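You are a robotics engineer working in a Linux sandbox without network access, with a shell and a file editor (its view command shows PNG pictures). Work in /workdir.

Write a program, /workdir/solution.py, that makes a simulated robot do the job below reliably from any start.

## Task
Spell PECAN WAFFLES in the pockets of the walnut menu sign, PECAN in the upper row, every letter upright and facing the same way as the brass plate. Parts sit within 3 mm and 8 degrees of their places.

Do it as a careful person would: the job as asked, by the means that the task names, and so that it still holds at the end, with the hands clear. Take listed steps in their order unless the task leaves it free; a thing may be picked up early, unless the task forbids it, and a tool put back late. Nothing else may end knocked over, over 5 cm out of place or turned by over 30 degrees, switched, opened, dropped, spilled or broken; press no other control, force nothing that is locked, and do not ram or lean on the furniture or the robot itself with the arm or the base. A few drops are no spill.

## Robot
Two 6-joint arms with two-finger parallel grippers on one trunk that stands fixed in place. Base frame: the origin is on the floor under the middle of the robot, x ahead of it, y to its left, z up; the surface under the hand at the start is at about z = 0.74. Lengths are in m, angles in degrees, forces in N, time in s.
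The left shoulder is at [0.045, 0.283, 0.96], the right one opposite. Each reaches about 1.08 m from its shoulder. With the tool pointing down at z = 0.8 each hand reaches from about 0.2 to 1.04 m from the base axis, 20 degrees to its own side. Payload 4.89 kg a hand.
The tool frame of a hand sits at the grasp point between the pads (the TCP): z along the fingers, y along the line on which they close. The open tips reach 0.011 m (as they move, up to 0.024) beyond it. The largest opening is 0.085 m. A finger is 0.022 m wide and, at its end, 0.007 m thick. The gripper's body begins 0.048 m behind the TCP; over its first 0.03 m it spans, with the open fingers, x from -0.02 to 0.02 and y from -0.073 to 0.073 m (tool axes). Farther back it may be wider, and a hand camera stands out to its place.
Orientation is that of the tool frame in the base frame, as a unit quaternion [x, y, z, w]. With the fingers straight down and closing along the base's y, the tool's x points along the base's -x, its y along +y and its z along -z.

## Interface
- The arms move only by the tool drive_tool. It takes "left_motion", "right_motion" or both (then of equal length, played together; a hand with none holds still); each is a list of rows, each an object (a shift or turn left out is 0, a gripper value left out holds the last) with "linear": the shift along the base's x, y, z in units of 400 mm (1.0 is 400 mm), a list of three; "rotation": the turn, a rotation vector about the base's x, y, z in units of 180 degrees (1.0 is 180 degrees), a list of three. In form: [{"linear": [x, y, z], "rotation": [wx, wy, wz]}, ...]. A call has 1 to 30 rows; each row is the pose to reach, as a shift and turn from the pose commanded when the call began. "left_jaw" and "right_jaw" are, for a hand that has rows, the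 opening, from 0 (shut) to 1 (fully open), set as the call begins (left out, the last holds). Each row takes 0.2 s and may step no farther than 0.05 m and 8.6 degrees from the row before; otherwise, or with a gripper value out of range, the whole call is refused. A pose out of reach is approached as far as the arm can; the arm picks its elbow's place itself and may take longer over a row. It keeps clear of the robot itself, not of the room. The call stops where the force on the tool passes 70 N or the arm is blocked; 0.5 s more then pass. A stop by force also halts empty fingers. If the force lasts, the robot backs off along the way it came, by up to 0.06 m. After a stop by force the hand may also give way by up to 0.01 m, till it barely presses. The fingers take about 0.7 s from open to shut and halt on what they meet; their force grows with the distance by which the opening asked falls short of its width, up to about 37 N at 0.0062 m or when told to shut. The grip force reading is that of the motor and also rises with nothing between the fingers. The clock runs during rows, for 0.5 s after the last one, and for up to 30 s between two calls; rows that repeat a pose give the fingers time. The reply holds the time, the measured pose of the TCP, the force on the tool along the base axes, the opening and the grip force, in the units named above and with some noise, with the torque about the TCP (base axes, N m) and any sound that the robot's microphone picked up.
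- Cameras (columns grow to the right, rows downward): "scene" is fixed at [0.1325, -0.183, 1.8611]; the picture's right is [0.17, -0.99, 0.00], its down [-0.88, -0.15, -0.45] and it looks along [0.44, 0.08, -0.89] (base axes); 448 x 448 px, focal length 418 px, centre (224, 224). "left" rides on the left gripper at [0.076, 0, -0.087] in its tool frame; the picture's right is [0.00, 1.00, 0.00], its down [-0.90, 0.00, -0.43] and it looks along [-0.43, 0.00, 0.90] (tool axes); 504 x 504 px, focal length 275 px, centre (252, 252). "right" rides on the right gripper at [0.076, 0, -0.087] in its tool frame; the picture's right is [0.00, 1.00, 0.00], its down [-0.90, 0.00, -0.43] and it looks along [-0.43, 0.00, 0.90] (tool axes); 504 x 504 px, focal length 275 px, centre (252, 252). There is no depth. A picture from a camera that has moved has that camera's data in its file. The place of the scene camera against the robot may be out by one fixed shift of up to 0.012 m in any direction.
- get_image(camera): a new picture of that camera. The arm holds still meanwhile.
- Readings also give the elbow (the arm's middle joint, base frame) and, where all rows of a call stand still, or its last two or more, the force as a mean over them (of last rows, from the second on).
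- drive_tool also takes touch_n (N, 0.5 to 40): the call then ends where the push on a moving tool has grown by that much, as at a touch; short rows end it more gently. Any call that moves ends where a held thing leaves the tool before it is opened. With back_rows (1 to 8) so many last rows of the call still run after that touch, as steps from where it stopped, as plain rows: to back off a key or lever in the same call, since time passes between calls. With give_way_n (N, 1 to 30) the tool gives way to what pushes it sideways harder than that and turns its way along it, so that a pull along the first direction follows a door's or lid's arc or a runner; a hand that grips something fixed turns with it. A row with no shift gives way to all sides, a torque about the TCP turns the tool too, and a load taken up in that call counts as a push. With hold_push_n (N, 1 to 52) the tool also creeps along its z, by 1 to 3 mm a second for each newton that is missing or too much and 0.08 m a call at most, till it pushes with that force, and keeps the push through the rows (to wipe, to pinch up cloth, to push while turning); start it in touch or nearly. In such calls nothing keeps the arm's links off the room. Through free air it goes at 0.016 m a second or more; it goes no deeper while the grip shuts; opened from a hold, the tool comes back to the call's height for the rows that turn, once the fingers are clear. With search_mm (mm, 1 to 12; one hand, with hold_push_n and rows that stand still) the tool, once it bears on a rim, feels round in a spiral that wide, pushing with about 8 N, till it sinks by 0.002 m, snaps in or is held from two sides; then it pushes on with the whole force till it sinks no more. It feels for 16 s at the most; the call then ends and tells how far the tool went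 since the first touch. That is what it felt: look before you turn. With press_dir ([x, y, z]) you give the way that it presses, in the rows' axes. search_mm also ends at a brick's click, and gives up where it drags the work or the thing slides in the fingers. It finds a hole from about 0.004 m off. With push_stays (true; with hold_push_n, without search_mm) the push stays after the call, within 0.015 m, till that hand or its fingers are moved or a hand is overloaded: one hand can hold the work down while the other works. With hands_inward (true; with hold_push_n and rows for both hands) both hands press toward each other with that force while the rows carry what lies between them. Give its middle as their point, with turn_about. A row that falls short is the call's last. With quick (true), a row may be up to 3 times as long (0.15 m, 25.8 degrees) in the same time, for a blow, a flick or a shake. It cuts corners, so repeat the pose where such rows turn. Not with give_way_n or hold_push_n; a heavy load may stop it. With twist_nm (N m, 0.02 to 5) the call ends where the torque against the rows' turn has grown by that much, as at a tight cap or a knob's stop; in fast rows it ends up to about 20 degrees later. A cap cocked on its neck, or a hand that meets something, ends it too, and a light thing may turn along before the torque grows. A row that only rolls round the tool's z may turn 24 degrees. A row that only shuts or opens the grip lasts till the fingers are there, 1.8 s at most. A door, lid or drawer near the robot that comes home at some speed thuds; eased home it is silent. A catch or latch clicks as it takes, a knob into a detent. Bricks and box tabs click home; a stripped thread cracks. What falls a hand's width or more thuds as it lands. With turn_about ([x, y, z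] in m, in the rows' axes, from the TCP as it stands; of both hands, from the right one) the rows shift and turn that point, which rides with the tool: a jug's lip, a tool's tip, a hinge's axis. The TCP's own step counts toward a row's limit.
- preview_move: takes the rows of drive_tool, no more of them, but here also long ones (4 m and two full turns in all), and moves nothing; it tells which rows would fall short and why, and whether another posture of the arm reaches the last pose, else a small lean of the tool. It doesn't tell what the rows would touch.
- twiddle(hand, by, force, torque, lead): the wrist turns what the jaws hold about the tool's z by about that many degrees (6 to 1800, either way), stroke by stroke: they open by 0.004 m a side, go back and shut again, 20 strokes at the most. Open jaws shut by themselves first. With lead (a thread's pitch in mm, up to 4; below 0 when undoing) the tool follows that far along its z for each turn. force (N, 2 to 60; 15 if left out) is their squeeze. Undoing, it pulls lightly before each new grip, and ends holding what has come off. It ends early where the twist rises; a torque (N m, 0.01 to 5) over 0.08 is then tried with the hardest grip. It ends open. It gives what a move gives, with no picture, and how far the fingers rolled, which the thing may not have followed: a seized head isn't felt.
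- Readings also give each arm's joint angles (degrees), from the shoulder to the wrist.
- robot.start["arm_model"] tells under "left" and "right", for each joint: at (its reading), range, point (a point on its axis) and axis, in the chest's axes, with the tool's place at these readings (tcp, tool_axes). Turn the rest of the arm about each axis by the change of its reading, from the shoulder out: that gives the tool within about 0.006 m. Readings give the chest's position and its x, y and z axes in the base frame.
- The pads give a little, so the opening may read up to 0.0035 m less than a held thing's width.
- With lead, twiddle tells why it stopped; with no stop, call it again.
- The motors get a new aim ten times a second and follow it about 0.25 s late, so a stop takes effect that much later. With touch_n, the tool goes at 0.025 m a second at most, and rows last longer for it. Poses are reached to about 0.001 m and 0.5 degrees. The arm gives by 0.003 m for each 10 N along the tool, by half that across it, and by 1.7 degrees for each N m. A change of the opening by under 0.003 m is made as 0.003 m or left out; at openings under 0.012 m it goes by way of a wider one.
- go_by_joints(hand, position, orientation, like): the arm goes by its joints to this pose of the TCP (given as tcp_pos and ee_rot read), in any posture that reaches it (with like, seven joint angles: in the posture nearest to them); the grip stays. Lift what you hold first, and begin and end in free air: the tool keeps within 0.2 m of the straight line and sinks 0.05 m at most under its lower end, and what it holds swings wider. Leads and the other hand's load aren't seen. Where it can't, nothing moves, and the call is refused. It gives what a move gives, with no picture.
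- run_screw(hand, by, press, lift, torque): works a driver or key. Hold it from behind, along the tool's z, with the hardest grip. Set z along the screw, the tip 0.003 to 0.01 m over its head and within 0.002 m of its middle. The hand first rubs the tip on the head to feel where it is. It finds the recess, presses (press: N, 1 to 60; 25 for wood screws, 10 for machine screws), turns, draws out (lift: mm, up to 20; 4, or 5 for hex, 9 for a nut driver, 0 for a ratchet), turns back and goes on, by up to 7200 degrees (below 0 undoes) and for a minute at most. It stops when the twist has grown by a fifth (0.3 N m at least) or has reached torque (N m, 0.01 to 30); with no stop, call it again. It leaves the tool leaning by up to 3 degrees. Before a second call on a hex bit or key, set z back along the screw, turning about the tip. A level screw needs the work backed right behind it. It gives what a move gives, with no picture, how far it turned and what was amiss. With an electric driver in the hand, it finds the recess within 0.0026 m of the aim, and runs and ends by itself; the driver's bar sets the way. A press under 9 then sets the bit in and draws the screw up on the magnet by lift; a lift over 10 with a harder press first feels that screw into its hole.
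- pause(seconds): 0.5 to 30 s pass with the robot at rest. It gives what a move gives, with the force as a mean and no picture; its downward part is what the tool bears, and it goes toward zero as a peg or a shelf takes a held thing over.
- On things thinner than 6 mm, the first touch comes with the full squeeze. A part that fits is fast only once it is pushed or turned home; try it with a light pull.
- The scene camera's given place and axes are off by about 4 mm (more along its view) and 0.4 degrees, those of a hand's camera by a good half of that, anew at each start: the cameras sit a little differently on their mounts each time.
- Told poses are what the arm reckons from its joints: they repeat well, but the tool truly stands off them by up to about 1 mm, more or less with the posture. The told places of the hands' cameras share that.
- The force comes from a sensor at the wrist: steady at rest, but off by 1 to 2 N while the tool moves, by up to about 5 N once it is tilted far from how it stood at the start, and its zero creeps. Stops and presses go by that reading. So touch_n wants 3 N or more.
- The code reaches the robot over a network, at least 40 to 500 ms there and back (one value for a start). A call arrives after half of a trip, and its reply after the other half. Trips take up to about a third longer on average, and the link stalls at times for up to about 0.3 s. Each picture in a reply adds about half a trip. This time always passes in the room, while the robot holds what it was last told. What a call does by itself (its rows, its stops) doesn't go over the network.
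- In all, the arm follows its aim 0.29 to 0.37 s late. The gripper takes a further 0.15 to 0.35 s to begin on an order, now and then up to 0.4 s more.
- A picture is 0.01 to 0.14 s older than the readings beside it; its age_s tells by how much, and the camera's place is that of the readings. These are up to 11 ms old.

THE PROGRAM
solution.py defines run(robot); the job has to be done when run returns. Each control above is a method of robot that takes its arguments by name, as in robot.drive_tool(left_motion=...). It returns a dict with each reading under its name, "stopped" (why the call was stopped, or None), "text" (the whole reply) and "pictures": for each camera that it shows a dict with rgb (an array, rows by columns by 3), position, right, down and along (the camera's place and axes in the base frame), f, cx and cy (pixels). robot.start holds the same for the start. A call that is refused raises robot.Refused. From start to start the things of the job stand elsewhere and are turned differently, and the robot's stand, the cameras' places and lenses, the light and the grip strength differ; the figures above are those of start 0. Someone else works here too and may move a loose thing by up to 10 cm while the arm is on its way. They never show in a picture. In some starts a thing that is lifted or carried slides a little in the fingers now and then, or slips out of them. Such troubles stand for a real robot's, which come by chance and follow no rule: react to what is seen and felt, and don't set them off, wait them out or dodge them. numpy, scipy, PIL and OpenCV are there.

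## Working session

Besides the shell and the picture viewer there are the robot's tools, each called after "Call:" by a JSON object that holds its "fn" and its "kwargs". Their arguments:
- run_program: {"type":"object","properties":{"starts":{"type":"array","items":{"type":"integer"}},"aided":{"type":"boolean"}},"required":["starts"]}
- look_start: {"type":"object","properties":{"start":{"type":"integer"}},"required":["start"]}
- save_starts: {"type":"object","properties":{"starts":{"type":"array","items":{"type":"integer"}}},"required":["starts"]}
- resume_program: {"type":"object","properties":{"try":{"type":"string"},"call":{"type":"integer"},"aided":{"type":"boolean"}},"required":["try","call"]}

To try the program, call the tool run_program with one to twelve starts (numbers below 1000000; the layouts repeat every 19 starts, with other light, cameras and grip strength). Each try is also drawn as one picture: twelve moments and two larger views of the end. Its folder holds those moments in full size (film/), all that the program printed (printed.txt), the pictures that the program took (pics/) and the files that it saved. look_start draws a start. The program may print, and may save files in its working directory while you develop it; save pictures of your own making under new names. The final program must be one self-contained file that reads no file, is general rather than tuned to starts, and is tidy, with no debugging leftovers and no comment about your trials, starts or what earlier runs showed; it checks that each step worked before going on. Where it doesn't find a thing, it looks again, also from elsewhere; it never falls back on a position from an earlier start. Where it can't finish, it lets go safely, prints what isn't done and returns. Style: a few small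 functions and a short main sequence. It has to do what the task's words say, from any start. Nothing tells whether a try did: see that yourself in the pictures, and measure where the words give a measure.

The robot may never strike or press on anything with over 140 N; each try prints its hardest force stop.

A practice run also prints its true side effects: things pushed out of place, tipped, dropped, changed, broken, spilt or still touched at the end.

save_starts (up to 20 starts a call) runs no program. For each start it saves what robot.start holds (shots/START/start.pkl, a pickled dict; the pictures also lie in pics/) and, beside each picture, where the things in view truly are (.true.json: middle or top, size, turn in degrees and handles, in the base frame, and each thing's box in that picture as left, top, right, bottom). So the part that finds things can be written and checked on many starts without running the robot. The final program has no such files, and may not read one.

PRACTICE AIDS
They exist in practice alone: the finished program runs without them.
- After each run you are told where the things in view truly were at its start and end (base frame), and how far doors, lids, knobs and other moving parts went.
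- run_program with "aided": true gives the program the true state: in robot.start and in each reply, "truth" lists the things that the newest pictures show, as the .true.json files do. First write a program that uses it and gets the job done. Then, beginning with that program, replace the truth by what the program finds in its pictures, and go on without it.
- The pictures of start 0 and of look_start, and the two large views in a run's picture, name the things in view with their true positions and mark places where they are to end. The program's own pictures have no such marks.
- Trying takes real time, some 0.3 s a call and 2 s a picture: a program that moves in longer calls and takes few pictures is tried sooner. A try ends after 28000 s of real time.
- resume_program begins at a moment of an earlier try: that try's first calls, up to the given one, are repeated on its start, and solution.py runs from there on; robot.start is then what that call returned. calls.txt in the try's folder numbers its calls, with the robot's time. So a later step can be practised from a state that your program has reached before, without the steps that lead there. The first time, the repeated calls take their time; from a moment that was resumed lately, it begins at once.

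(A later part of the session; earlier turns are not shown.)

View /workdir/tmp/m0.png

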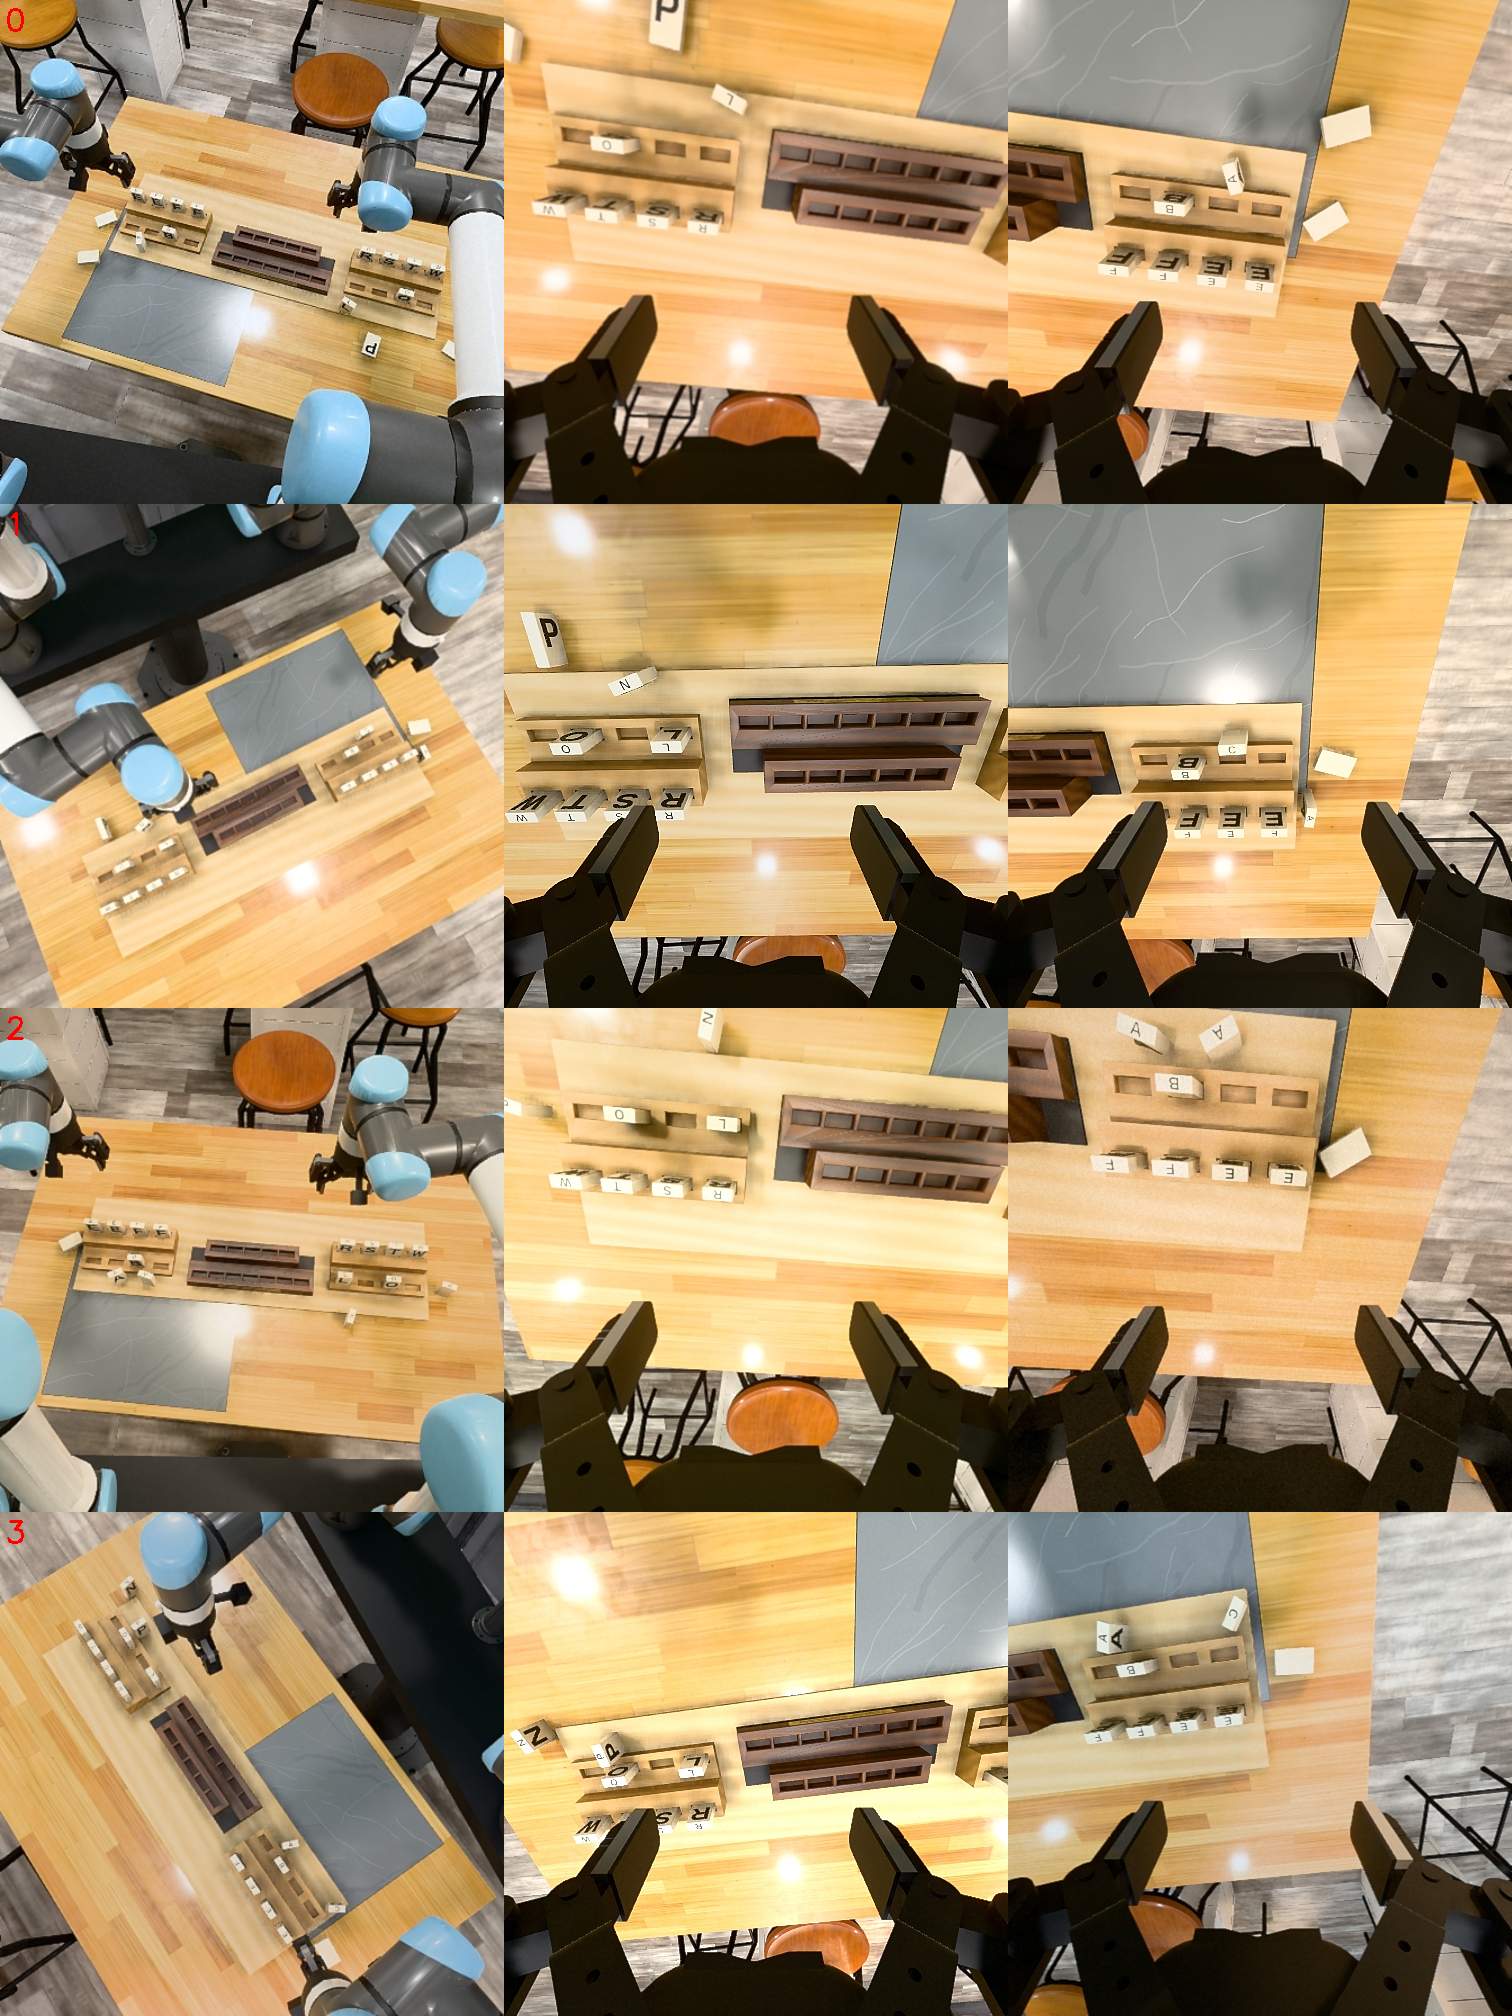

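View /workdir/tmp/m4.png

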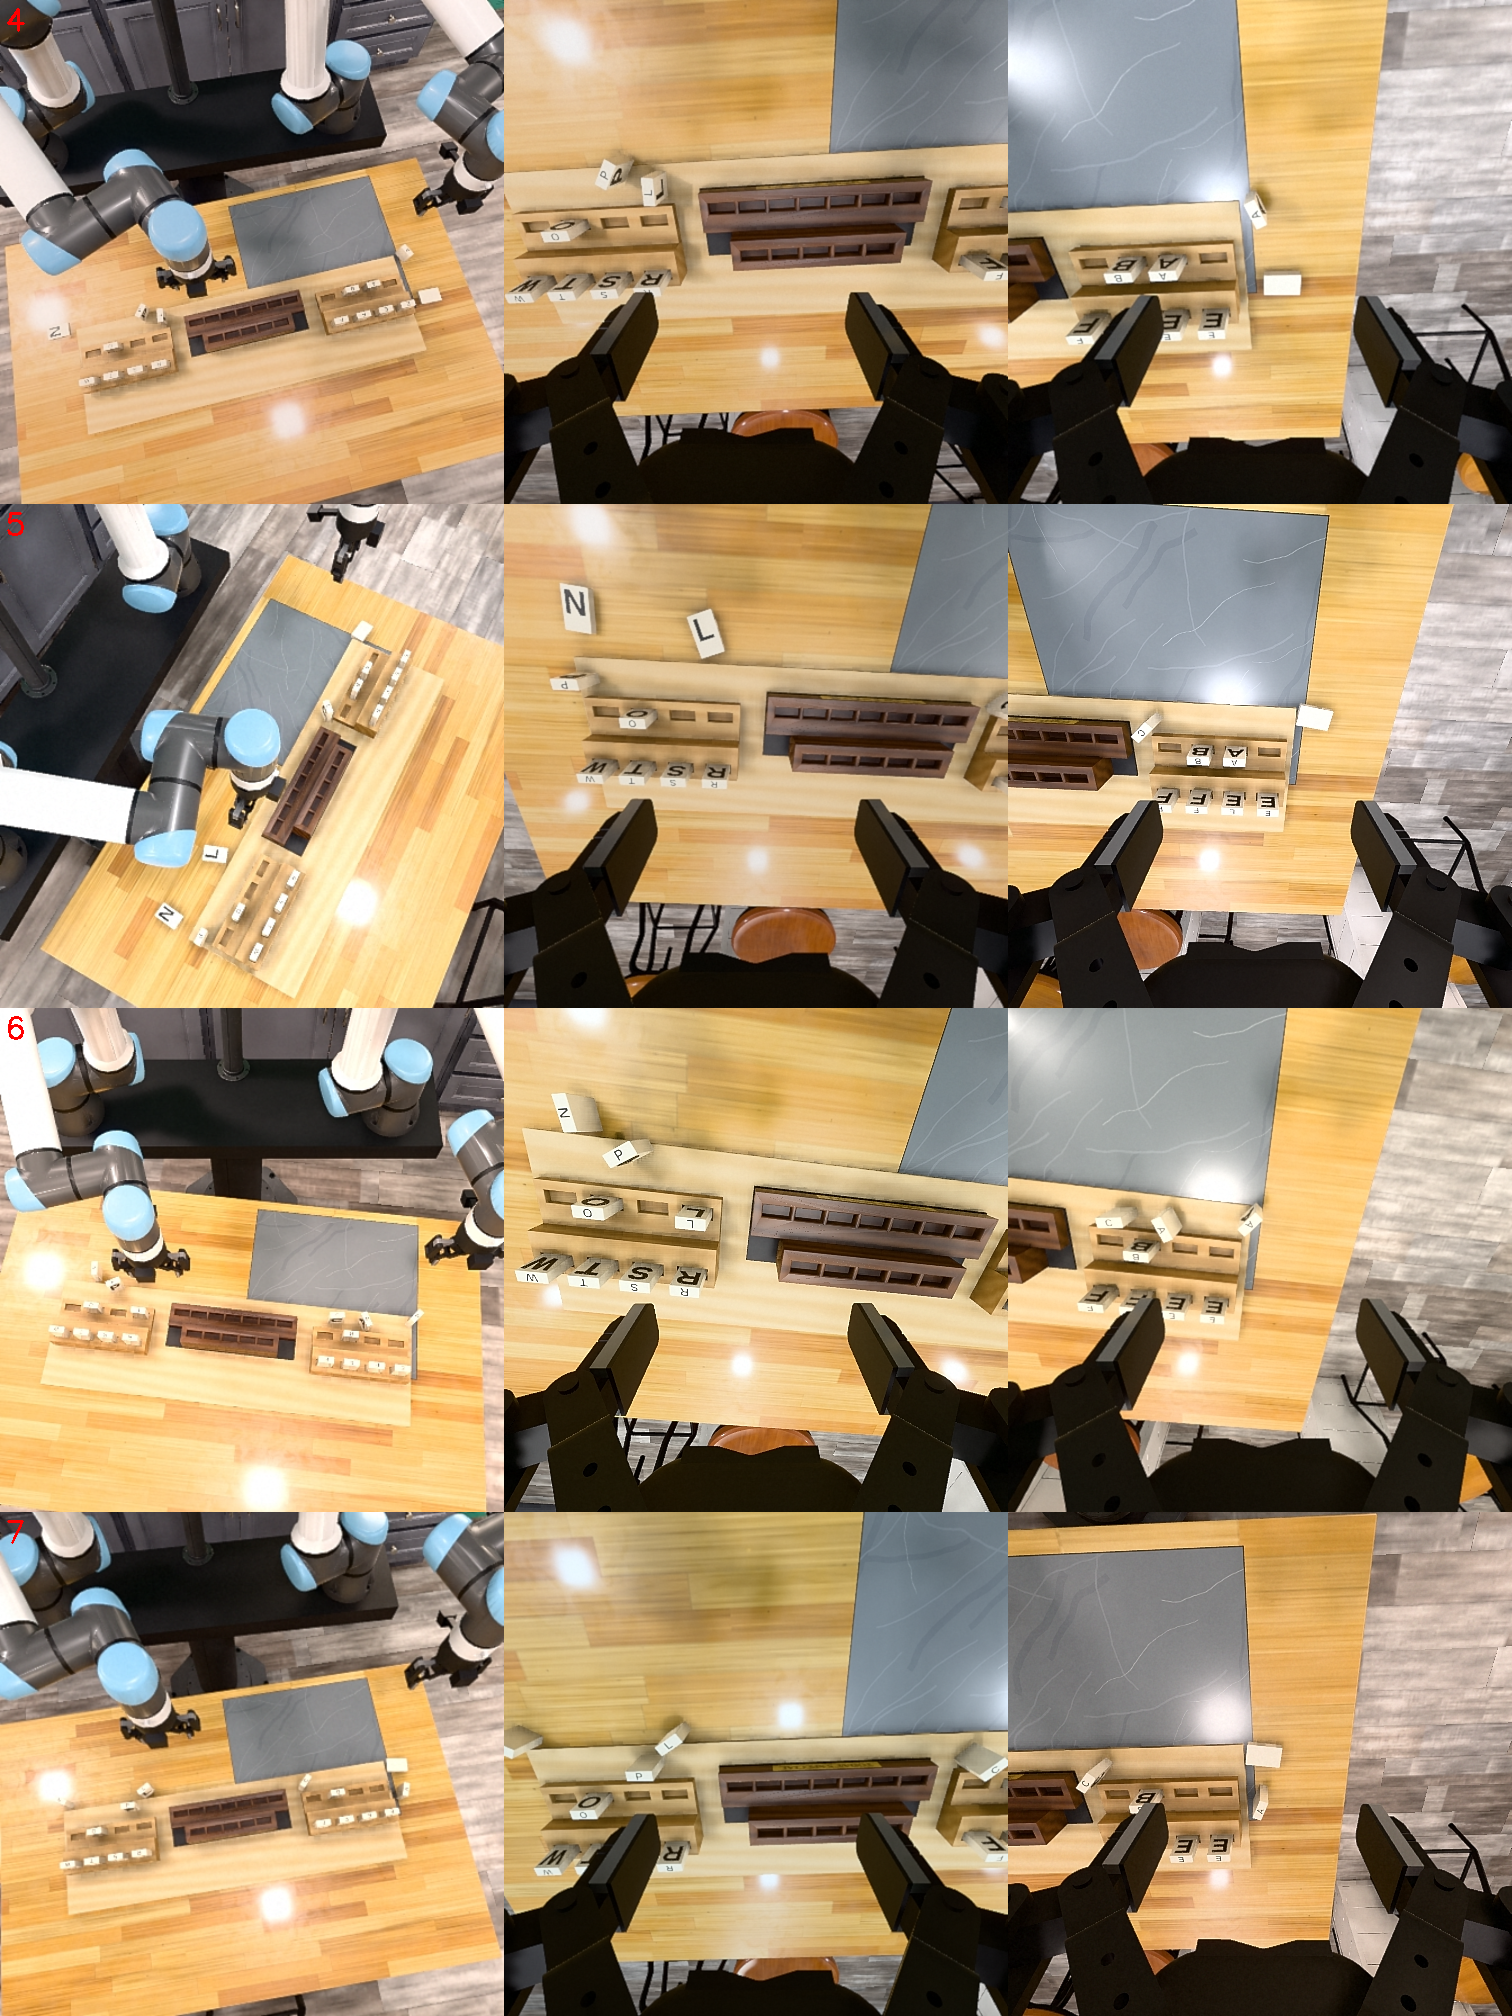

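```bash
cd /workdir
cat > solution.py <<'E'
import numpy as np, pickle
from scipy.spatial.transform import Rotation as Rot

DOWN = np.diag([-1., 1., -1.])
def tool(yaw, tilt=0):
    return Rot.from_euler('z', yaw, degrees=True).as_matrix() @ Rot.from_euler('y', tilt, degrees=True).as_matrix() @ DOWN

def run(robot):
    st = {'r': robot.start}
    cmd = {h: (np.array(robot.start[h+'_tcp_pos']), Rot.from_quat(robot.start[h+'_ee_rot']).as_matrix()) for h in ('left','right')}
    shots = []
    def move(h, p, R, **kw):
        p0, R0 = cmd[h]
        d = np.array(p) - p0; w = Rot.from_matrix(R @ R0.T).as_rotvec(degrees=True)
        n = int(max(1, np.ceil(max(np.linalg.norm(d)/0.045, np.linalg.norm(w)/8))))
        rows = [{'linear': list(d*(i+1)/n/0.4), 'rotation': list(w*(i+1)/n/180)} for i in range(n)]
        r = robot.drive_tool(**{h+'_motion': rows}, **kw)
        cmd[h] = (np.array(p), R)
        e = Rot.from_matrix(Rot.from_quat(r[h+'_ee_rot']).as_matrix() @ R.T).as_rotvec(degrees=True)
        print(h, n, r['clock'], r['stopped'], np.round((np.array(r[h+'_tcp_pos'])-p)*1000,1), np.round(e,2), list(r.get('pictures',{})), r[h+'_joint angles'])
        return r
    def snap(h):
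        r = robot.get_image(camera=h)
        print('   snap', r['clock'], np.round((np.array(r.get(h+'_tcp_pos', cmd[h][0]))-cmd[h][0])*1000,1), list(r))
        shots.append((h, r))
        return r
    print(robot.start.keys())
    sx, sy = 0.706, -0.037
    r = move('left', [0.5, 0.45, 1.03], tool(0))
    print(r['text'])
    for p, R in [([sx, sy, 0.95], tool(0)), ([sx, sy, 0.87], tool(0)), ([sx, sy, 0.9], tool(90)), ([sx, sy, 0.9], tool(150)), ([sx, sy, 0.9], tool(0)),([sx, sy, 0.9], tool(-90)),
                 ([sx-0.05, sy, 0.9], tool(0, -30)), ([sx+0.08, sy, 0.93], tool(0, 25)), ([sx, sy-0.3, 0.9], tool(0)), ([sx+0.03, sy-0.3, 0.88], tool(0,-20)), ([0.6, -0.38, 0.85], tool(0)), ([0.6, -0.38, 0.85], tool(90))]:
        move('right', p, R); r = snap('right')
    print(r['text'])
    r = robot.preview_move(right_motion=[{'linear':[1,1,0],'rotation':[0,0,0]}]); print(r)
    for j in (0.6, 0.4, 0.2, 0.0):
        move('right', [0.6, -0.38, 0.88], tool(90), right_jaw=j); r = snap('right'); print(r.get('right_width'))
    pickle.dump(shots, open('shots.pkl','wb'))
E
```

```text
(no output)
```

Call:
{"fn": "run_program", "kwargs": {"starts": [1], "aided": true}}

```text
start 1: the program crashed; ended at 5 s after 3 calls; force stops 0; side effects: none; picture: runs/003_start1/film.png
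truly, at the start (base frame, m): letter a tile middle [0.7, 0.445, 0.747], turned 165.0 degrees; letter a tile middle [0.767, 0.407, 0.767], turned -4.0 degrees; letter c tile middle [0.657, 0.301, 0.775], turned 94.0 degrees; letter e tile middle [0.758, 0.353, 0.809], turned -89.0 degrees; letter e tile middle [0.759, 0.297, 0.809], turned -89.0 degrees; letter f tile middle [0.76, 0.241, 0.809], turned -89.0 degrees; letter f tile middle [0.761, 0.185, 0.809], turned -89.0 degrees; letter l tile middle [0.697, -0.258, 0.781], turned -89.0 degrees; letter n tile middle [0.63, -0.292, 0.775], turned 110.0 degrees; letter p tile middle [0.59, -0.39, 0.757], turned -27.0 degrees; letter s tile middle [0.77, -0.312, 0.809], turned -89.0 degrees; letter w tile middle [0.772, -0.424, 0.809], turned -89.0 degrees; letter r tile middle [0.769, -0.256, 0.809], turned -89.0 degrees; walnut menu sign middle [0.706, -0.037, 0.778], turned -89.0 degrees; letter b tile middle [0.688, 0.24, 0.781], turned -89.0 degrees; sign board middle [0.749, -0.036, 0.744], turned -89.0 degrees
truly, at the end (base frame, m): letter a tile middle [0.7, 0.445, 0.747], turned 165.0 degrees; letter a tile middle [0.767, 0.407, 0.767], turned -4.0 degrees; letter c tile middle [0.657, 0.301, 0.775], turned 94.0 degrees; letter e tile middle [0.758, 0.353, 0.809], turned -89.0 degrees; letter e tile middle [0.759, 0.297, 0.809], turned -89.0 degrees; letter f tile middle [0.76, 0.241, 0.809], turned -89.0 degrees; letter f tile middle [0.761, 0.185, 0.809], turned -89.0 degrees; letter l tile middle [0.697, -0.258, 0.781], turned -89.0 degrees; letter p tile middle [0.59, -0.39, 0.757], turned -27.0 degrees; letter s tile middle [0.77, -0.312, 0.809], turned -89.0 degrees; letter w tile middle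 [0.772, -0.424, 0.809], turned -89.0 degrees; walnut menu sign middle [0.706, -0.037, 0.778], turned -89.0 degrees; sign board middle [0.749, -0.036, 0.744], turned -89.0 degrees; letter r tile middle [0.769, -0.256, 0.809], turned -89.0 degrees; letter b tile middle [0.688, 0.24, 0.781], turned -89.0 degrees; right letter holder middle [0.735, -0.341, 0.77], turned -89.0 degrees
dict_keys(['stopped', 'text', 'clock', 'left_tcp_pos', 'left_ee_rot', 'left_wrist_force', 'left_ft_torque', 'left_width', 'left_grasp_force', 'left_joint angles', 'left_elbow', 'right_tcp_pos', 'right_ee_rot', 'right_wrist_force', 'right_ft_torque', 'right_width', 'right_grasp_force', 'right_joint angles', 'right_elbow', 'chest position', 'chest axes', 'truth', 'pictures', 'arm_model'])
left 4 1.9 None [-0.1  0.2  0.4] [-0.23 -0.11  0.  ] [] [-21.7, -7.7, 0.0, 113.7, 106.1, 89.8, -21.7]
clock: 1.9
left_tcp_pos: [0.4999, 0.4502, 1.0304]
left_ee_rot: [0.0, 1.0, -0.002, 0.001]
left_wrist_force: [-0.4, 0.4, 0.3]
left_ft_torque: [-0.05, -0.03, 0.0]
left_width: 0.0851
left_grasp_force: 0.0
left_joint angles: [-21.7, -7.7, 0.0, 113.7, 106.1, 89.8, -21.7]
left_elbow: [0.0101, 0.393, 1.381]
right_tcp_pos: [0.6521, -0.1586, 1.0035]
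right_ee_rot: [0.0, 1.0, 0.0, 0.0]
right_wrist_force: [0.0, 0.4, 0.0]
right_ft_torque: [-0.04, 0.01, 0.0]
right_width: 0.0851
right_grasp_force: 0.2
right_joint angles: [11.9, 21.7, 0.0, 84.5, 106.2, 90.0, 11.8]
right_elbow: [0.212, -0.3809, 1.3549]
left joints allow a turn about the tool's z of: [150.0, -190.0]
chest position: [-0.0002, -0.0002, 0.9602]
chest axes: [[1.0, 0.0001, 0.0001], [-0.0001, 1.0, 0.0], [-0.0001, 0.0, 1.0]]
right 4 3.9 None [ 0.3  0.3 -0.4] [-0.11  0.11  0.  ] [] [20.4, 38.0, 0.0, 67.3, 105.2, 90.1, 20.4]
Traceback (most recent call last):
  File "solution.py", line 33, in run
    move('right', p, R); r = snap('right')
                             ~~~~^^^^^^^^^
  File "solution.py", line 24, in snap
    print('   snap', r['clock'], np.round((np.array(r.get(h+'_tcp_pos', cmd[h][0]))-cmd[h][0])*1000,1), list(r))
                     ~^^^^^^^^^
KeyError: 'clock'
```

Call:
{"fn": "run_program", "kwargs": {"starts": [1]}}

```text
start 1: the program ran to its end; ended at 58 s after 34 calls; force stops 0; side effects: none; picture: runs/004_start1/film.png
truly, at the start (base frame, m): letter a tile middle [0.7, 0.445, 0.747], turned 165.0 degrees; letter a tile middle [0.767, 0.407, 0.767], turned -4.0 degrees; letter c tile middle [0.657, 0.301, 0.775], turned 94.0 degrees; letter e tile middle [0.758, 0.353, 0.809], turned -89.0 degrees; letter e tile middle [0.759, 0.297, 0.809], turned -89.0 degrees; letter f tile middle [0.76, 0.241, 0.809], turned -89.0 degrees; letter f tile middle [0.761, 0.185, 0.809], turned -89.0 degrees; letter l tile middle [0.697, -0.258, 0.781], turned -89.0 degrees; letter n tile middle [0.63, -0.292, 0.775], turned 110.0 degrees; letter p tile middle [0.59, -0.39, 0.757], turned -27.0 degrees; letter s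 tile middle [0.77, -0.312, 0.809], turned -89.0 degrees; letter w tile middle [0.772, -0.424, 0.809], turned -89.0 degrees; letter r tile middle [0.769, -0.256, 0.809], turned -89.0 degrees; walnut menu sign middle [0.706, -0.037, 0.778], turned -89.0 degrees; letter b tile middle [0.688, 0.24, 0.781], turned -89.0 degrees; sign board middle [0.749, -0.036, 0.744], turned -89.0 degrees
truly, at the end (base frame, m): letter a tile middle [0.7, 0.445, 0.747], turned 165.0 degrees; letter a tile middle [0.767, 0.407, 0.767], turned -4.0 degrees; letter c tile middle [0.657, 0.301, 0.775], turned 94.0 degrees; letter e tile middle [0.758, 0.353, 0.809], turned -89.0 degrees; letter e tile middle [0.759, 0.297, 0.809], turned -89.0 degrees; letter f tile middle [0.76, 0.241, 0.809], turned -89.0 degrees; letter f tile middle [0.761, 0.185, 0.809], turned -89.0 degrees; letter l tile middle [0.697, -0.258, 0.781], turned -89.0 degrees; letter n tile middle [0.63, -0.292, 0.775], turned 110.0 degrees; letter p tile middle [0.59, -0.39, 0.757], turned -27.0 degrees; letter s tile middle [0.77, -0.312, 0.809], turned -89.0 degrees; letter w tile middle [0.772, -0.424, 0.809], turned -89.0 degrees; letter o tile middle [0.699, -0.37, 0.781], turned -89.0 degrees; letter t tile middle [0.771, -0.368, 0.809], turned -89.0 degrees; right letter holder middle [0.735, -0.341, 0.77], turned -89.0 degrees; letter r tile middle [0.769, -0.256, 0.809], turned -89.0 degrees
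0. 0. 0.] ['stopped', 'text', 'taken', 'pictures']
right 19 20.0 None [-0.3  0.  -0.3] [ 0.   -0.11  0.  ] [] [20.4, 40.1, 0.0, 71.4, 111.6, 90.0, 20.4]
   snap None [0. 0. 0.] ['stopped', 'text', 'taken', 'pictures']
right 12 24.4 None [-0.1  0.   0. ] [-0.16  0.16  0.16] [] [20.4, 40.2, 0.0, 71.1, 111.2, 90.2, 110.3]
   snap None [0. 0. 0.] ['stopped', 'text', 'taken', 'pictures']
right 12 28.8 None [-0.3 -0.2 -0.3] [-0.39 -0.13  0.13] [] [26.3, 30.5, 0.0, 101.6, 159.5, 103.0, 22.9]
   snap None [0. 0. 0.] ['stopped', 'text', 'taken', 'pictures']
right 7 32.5 None [-9.7 -0.6 -2.7] [ 0.02 -4.27  0.11] [] [16.8, 72.9, 0.0, 1.9, 54.8, 84.1, 15.7]
   snap None [0. 0. 0.] ['stopped', 'text', 'taken', 'pictures']
right 7 36.2 None [-10.5  -0.4  -2.8] [ 0.   -4.24  0.11] [] [-4.8, 25.1, 0.0, 97.8, 127.1, 89.7, -4.9]
   snap None [0. 0. 0.] ['stopped', 'text', 'taken', 'pictures']
right 3 38.9 None [-10.3  -0.8  -2.9] [ 0.09 -4.01  0.13] [] [-5.3, 26.9, 0.0, 108.9, 159.8, 87.7, -4.9]
   snap None [0. 0. 0.] ['stopped', 'text', 'taken', 'pictures']
right 4 41.7 None [-10.4  -0.2  -2.4] [ 0.23 -4.47  0.23] [] [-10.8, 17.2, 0.0, 119.4, 140.9, 88.9, -11.0]
   snap None [0. 0. 0.] ['stopped', 'text', 'taken', 'pictures']
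right 12 46.1 None [-10.2  -0.2  -2.9] [ 4.3   0.08 -0.24] [] [-12.3, 18.2, 0.0, 116.0, 133.2, 85.8, -102.2]
   snap None [0. 0. 0.] ['stopped', 'text', 'taken', 'pictures']
taken
{'stopped': None, 'text': 'right hand would fall short: row 1 (row 1: joint 3 at its end (1 is at the shoulder); short by 0.112 m and 0.0 degrees; no clear posture reaches the last pose from here)', 'right hand would fall short': 'row 1 (row 1: joint 3 at its end (1 is at the shoulder); short by 0.112 m and 0.0 degrees; no clear posture reaches the last pose from here)', 'pictures': {}}
right 1 49.5 None [-10.4  -0.3  -2.1] [4.3  0.08 0.24] [] [-12.3, 15.1, 0.0, 114.4, 128.4, 85.8, -102.6]
   snap None [0. 0. 0.] ['stopped', 'text', 'taken', 'pictures']
None
right 1 52.1 None [-10.5  -0.3  -2.2] [4.3  0.08 0.24] [] [-12.3, 15.1, 0.0, 114.4, 128.4, 85.8, -102.6]
   snap None [0. 0. 0.] ['stopped', 'text', 'taken', 'pictures']
None
right 1 54.9 None [-10.5  -0.3  -2.2] [4.3  0.08 0.24] [] [-12.3, 15.1, 0.0, 114.4, 128.4, 85.8, -102.6]
   snap None [0. 0. 0.] ['stopped', 'text', 'taken', 'pictures']
None
right 1 57.5 None [-10.5  -0.3  -2.2] [4.3  0.08 0.24] [] [-12.3, 15.1, 0.0, 114.4, 128.4, 85.8, -102.6]
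   snap None [0. 0. 0.] ['stopped', 'text', 'taken', 'pictures']
None
```

```bash
cd /workdir; ls runs/004_start1 runs/004_start1/pics | head -20; cat > v.py <<'E'
import sys, cv2, numpy as np
def mont(ims, cols, path='tmp/v.png', size=None):
    if size: ims=[cv2.resize(i,size,interpolation=cv2.INTER_AREA if size[0]<i.shape[1] else cv2.INTER_CUBIC) for i in ims]
    ims=[np.dstack([i]*3) if i.ndim==2 else i for i in ims]
    while len(ims)%cols: ims.append(ims[0]*0)
    cv2.imwrite(path, np.vstack([np.hstack(ims[i:i+cols]) for i in range(0,len(ims),cols)])[...,::-1].clip(0,255).astype(np.uint8))
E
python3 -c "
import pickle; from v import *
S=pickle.load(open('runs/004_start1/shots.pkl','rb'))
print(S[0][1]['text'], S[0][1]['taken'])
mont([S[i][1]['pictures']['right']['rgb'] for i in (1,2,6,9,11,14)],3)
"
```

```text
runs/004_start1:
calls.txt
film
film.png
pics
printed.txt
shots.pkl
solution.py

runs/004_start1/pics:
000_left.json
000_left.png
000_right.json
000_right.png
000_scene.json
000_scene.png
003_right.json
003_right.png
006_right.json
006_right.png
taken 
```

View /workdir/tmp/v.png

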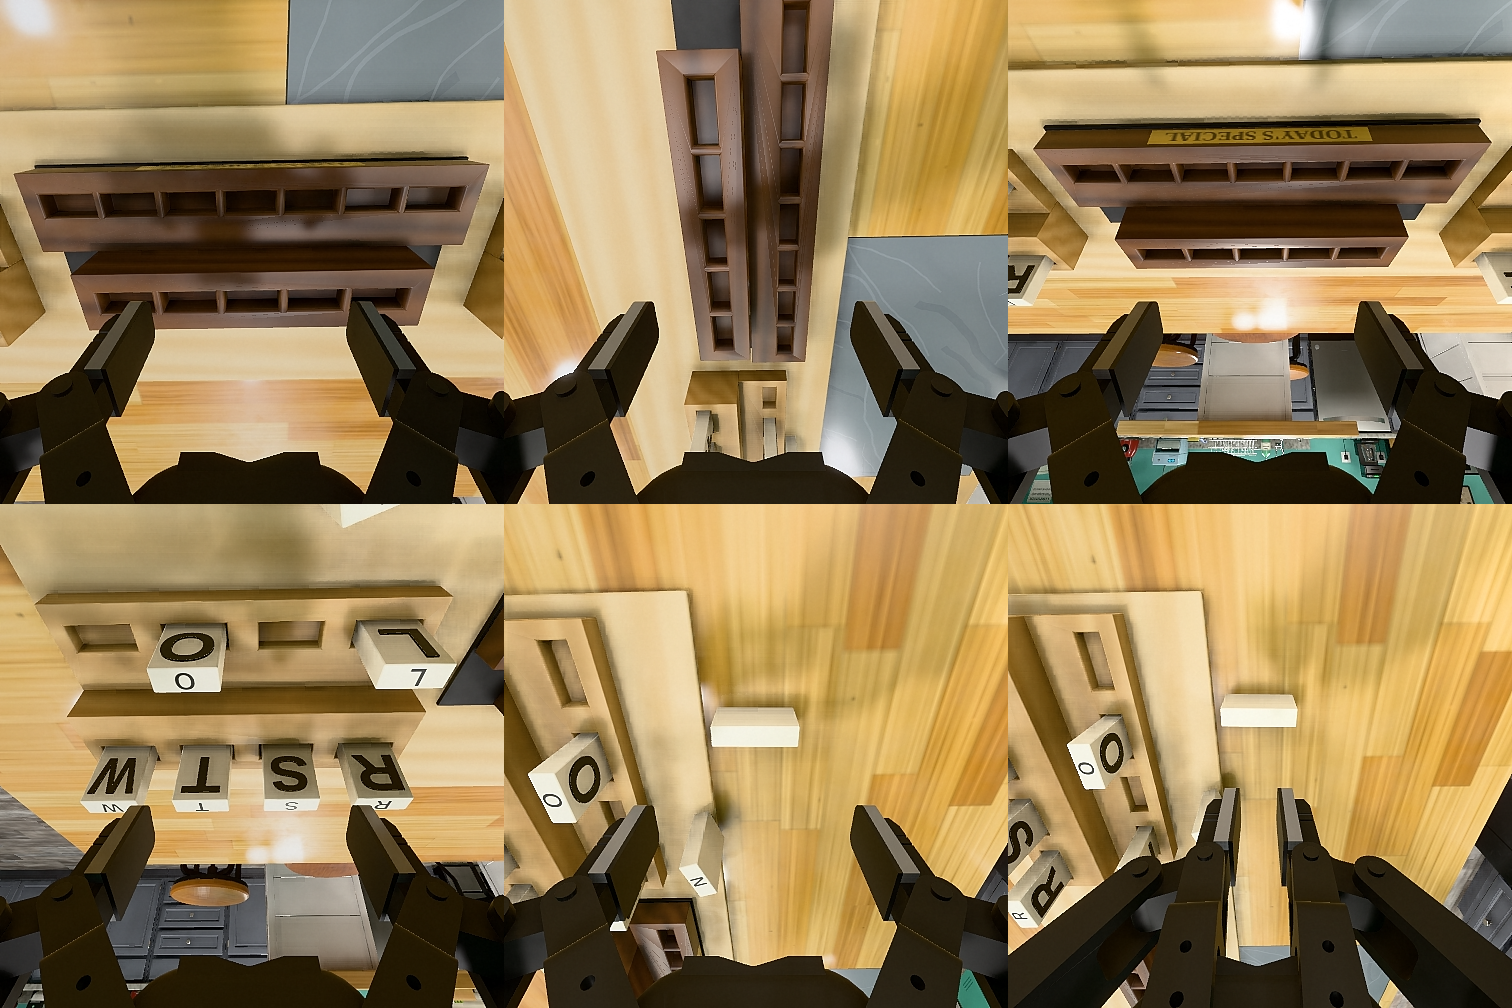

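```bash
cd /workdir; cat > ba.py <<'E'
import pickle, numpy as np, cv2
from scipy.spatial.transform import Rotation as Rot
from scipy.optimize import least_squares
from v import *
S=pickle.load(open('runs/004_start1/shots.pkl','rb'))
P=[s[1]['pictures']['right'] for s in S][:13]
def cam(p,x):
    R=np.array([p['right'],p['down'],p['along']]).T
    return np.array(p['position'])+R@x[:3], R@Rot.from_rotvec(x[3:6]).as_matrix()
def proj(p,x,X):
    c,R=cam(p,x); q=(X-c)@R; n=q[...,:2]/q[...,2:]
    n=n*(1+x[7]*(n**2).sum(-1,keepdims=True))
    return n*p['f']*(1+x[6])+[p['cx']-.5,p['cy']-.5]
def rect(p,x,z,o,size,res,yaw=0):
    u,v=np.meshgrid(np.arange(size[0])-size[0]/2+.5,np.arange(size[1])-size[1]/2+.5)
    c,s=np.cos(yaw),np.sin(yaw)
    a,b=-v*res,-u*res
    X=np.dstack([o[0]+c*a-s*b,o[1]+s*a+c*b,z+0*u])
    m=proj(p,x,X).astype(np.float32)
    return cv2.remap(p['rgb'],m[...,0],m[...,1],cv2.INTER_CUBIC),X
if __name__=='__main__':
    sift=cv2.SIFT_create(contrastThreshold=0.01)
    F=[]
    for p in P:
        g=cv2.cvtColor(p['rgb'],cv2.COLOR_RGB2GRAY); g=cv2.resize(g,None,fx=2,fy=2,interpolation=cv2.INTER_CUBIC)
        m=np.zeros_like(g); m[:580]=255
        k,d=sift.detectAndCompute(g,m); F.append((np.array([a.pt for a in k])/2-.25-.125,d))
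    def ray(p,x,uv):
        c,R=cam(p,x); n=(uv-[p['cx']-.5,p['cy']-.5])/p['f']/(1+x[6]); n=n/(1+x[7]*(n**2).sum(1,keepdims=True))
        d=np.c_[n,np.ones(len(n))]@R.T; return c,d/np.linalg.norm(d,axis=1,keepdims=True)
    def epi(i,j,a,b,x):
        c1,d1=ray(P[i],x,a); c2,d2=ray(P[j],x,b); n=np.cross(d1,d2); n/=np.linalg.norm(n,axis=1,keepdims=True); return n@(c2-c1)
    M=[]
    for i in range(len(P)):
        for j in range(i):
            mm=[a for a,b in cv2.BFMatcher().knnMatch(F[i][1],F[j][1],k=2) if a.distance<.75*b.distance]
            if len(mm)<5: continue
            a=F[i][0][[m.queryIdx for m in mm]]; b=F[j][0][[m.trainIdx for m in mm]]
            k=abs(epi(i,j,a,b,np.zeros(8)))<.008
            if k.sum()>5: M.append((i,j,a[k],b[k]))
    print([(m[0],m[1],len(m[2])) for m in M])
    for n in (6,8):
        f=lambda y:np.concatenate([epi(*m,np.r_[y,np.zeros(8-n)]) for m in M])*1000
        r=least_squares(f,np.zeros(n),loss='cauchy',f_scale=.3,x_scale=1e-3)
        print(r.x[:3]*1000,np.degrees(r.x[3:6]),r.x[6:],np.median(abs(r.fun)), np.median(abs(f(np.zeros(n)))))
        if n==6: np.save('tmp/x.npy',np.r_[r.x,0,0])
E
python3 ba.py
```

```text
[(1, 0, 66), (2, 0, 22), (2, 1, 12), (3, 0, 14), (3, 1, 7), (3, 2, 35), (4, 0, 165), (4, 1, 177), (4, 2, 30), (4, 3, 9), (5, 0, 27), (5, 1, 11), (5, 2, 41), (5, 4, 28), (6, 0, 19), (6, 1, 21), (6, 4, 33), (6, 5, 7), (7, 0, 42), (7, 1, 16), (7, 2, 25), (7, 3, 20), (7, 4, 30), (7, 5, 45), (7, 6, 18), (8, 0, 8), (8, 1, 7), (8, 4, 20), (8, 7, 6), (9, 0, 9), (9, 6, 9), (9, 8, 89), (10, 8, 10), (11, 8, 9), (11, 9, 9), (11, 10, 25), (12, 8, 18), (12, 9, 13), (12, 10, 24), (12, 11, 186)]
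[ 0.67149234 -1.91055933  1.11223104] [ 0.03822422 -0.06985089  0.16138678] [] 0.840349241175177 1.0503882652682113
[ 0.53916581 -2.07276976  1.92112693] [ 0.00990486 -0.02710288  0.06941803] [-0.00020936 -0.00478988] 0.823702610815666 1.0503882652682113
```

```bash
cd /workdir; cat > t1.py <<'E'
from ba import *
x=np.load('tmp/x.npy')
ims=[]
for z,ids in ((0.808,(1,0,2)),(0.776,(1,0,2))):
  for i in ids:
    im,_=rect(P[i],x,z,(0.706+(0.025 if z>0.8 else -0.025),-0.037),(1400,260),0.00025,np.radians(1))
    im=((im/255.)**.6*255).astype(np.uint8)
    for k in range(-17,18):
        u=int(700+k*40); cv2.line(im,(u,0),(u,12 if k%5 else 24),(255,0,0),1)
    for k in range(-3,4):
        v=130+k*40; cv2.line(im,(0,v),(12,v),(255,0,0),1); cv2.line(im,(694,v),(706,v),(255,0,0),1)
    ims.append(im)
mont(ims,1)
E
python3 t1.py
```

```text
(no output)
```

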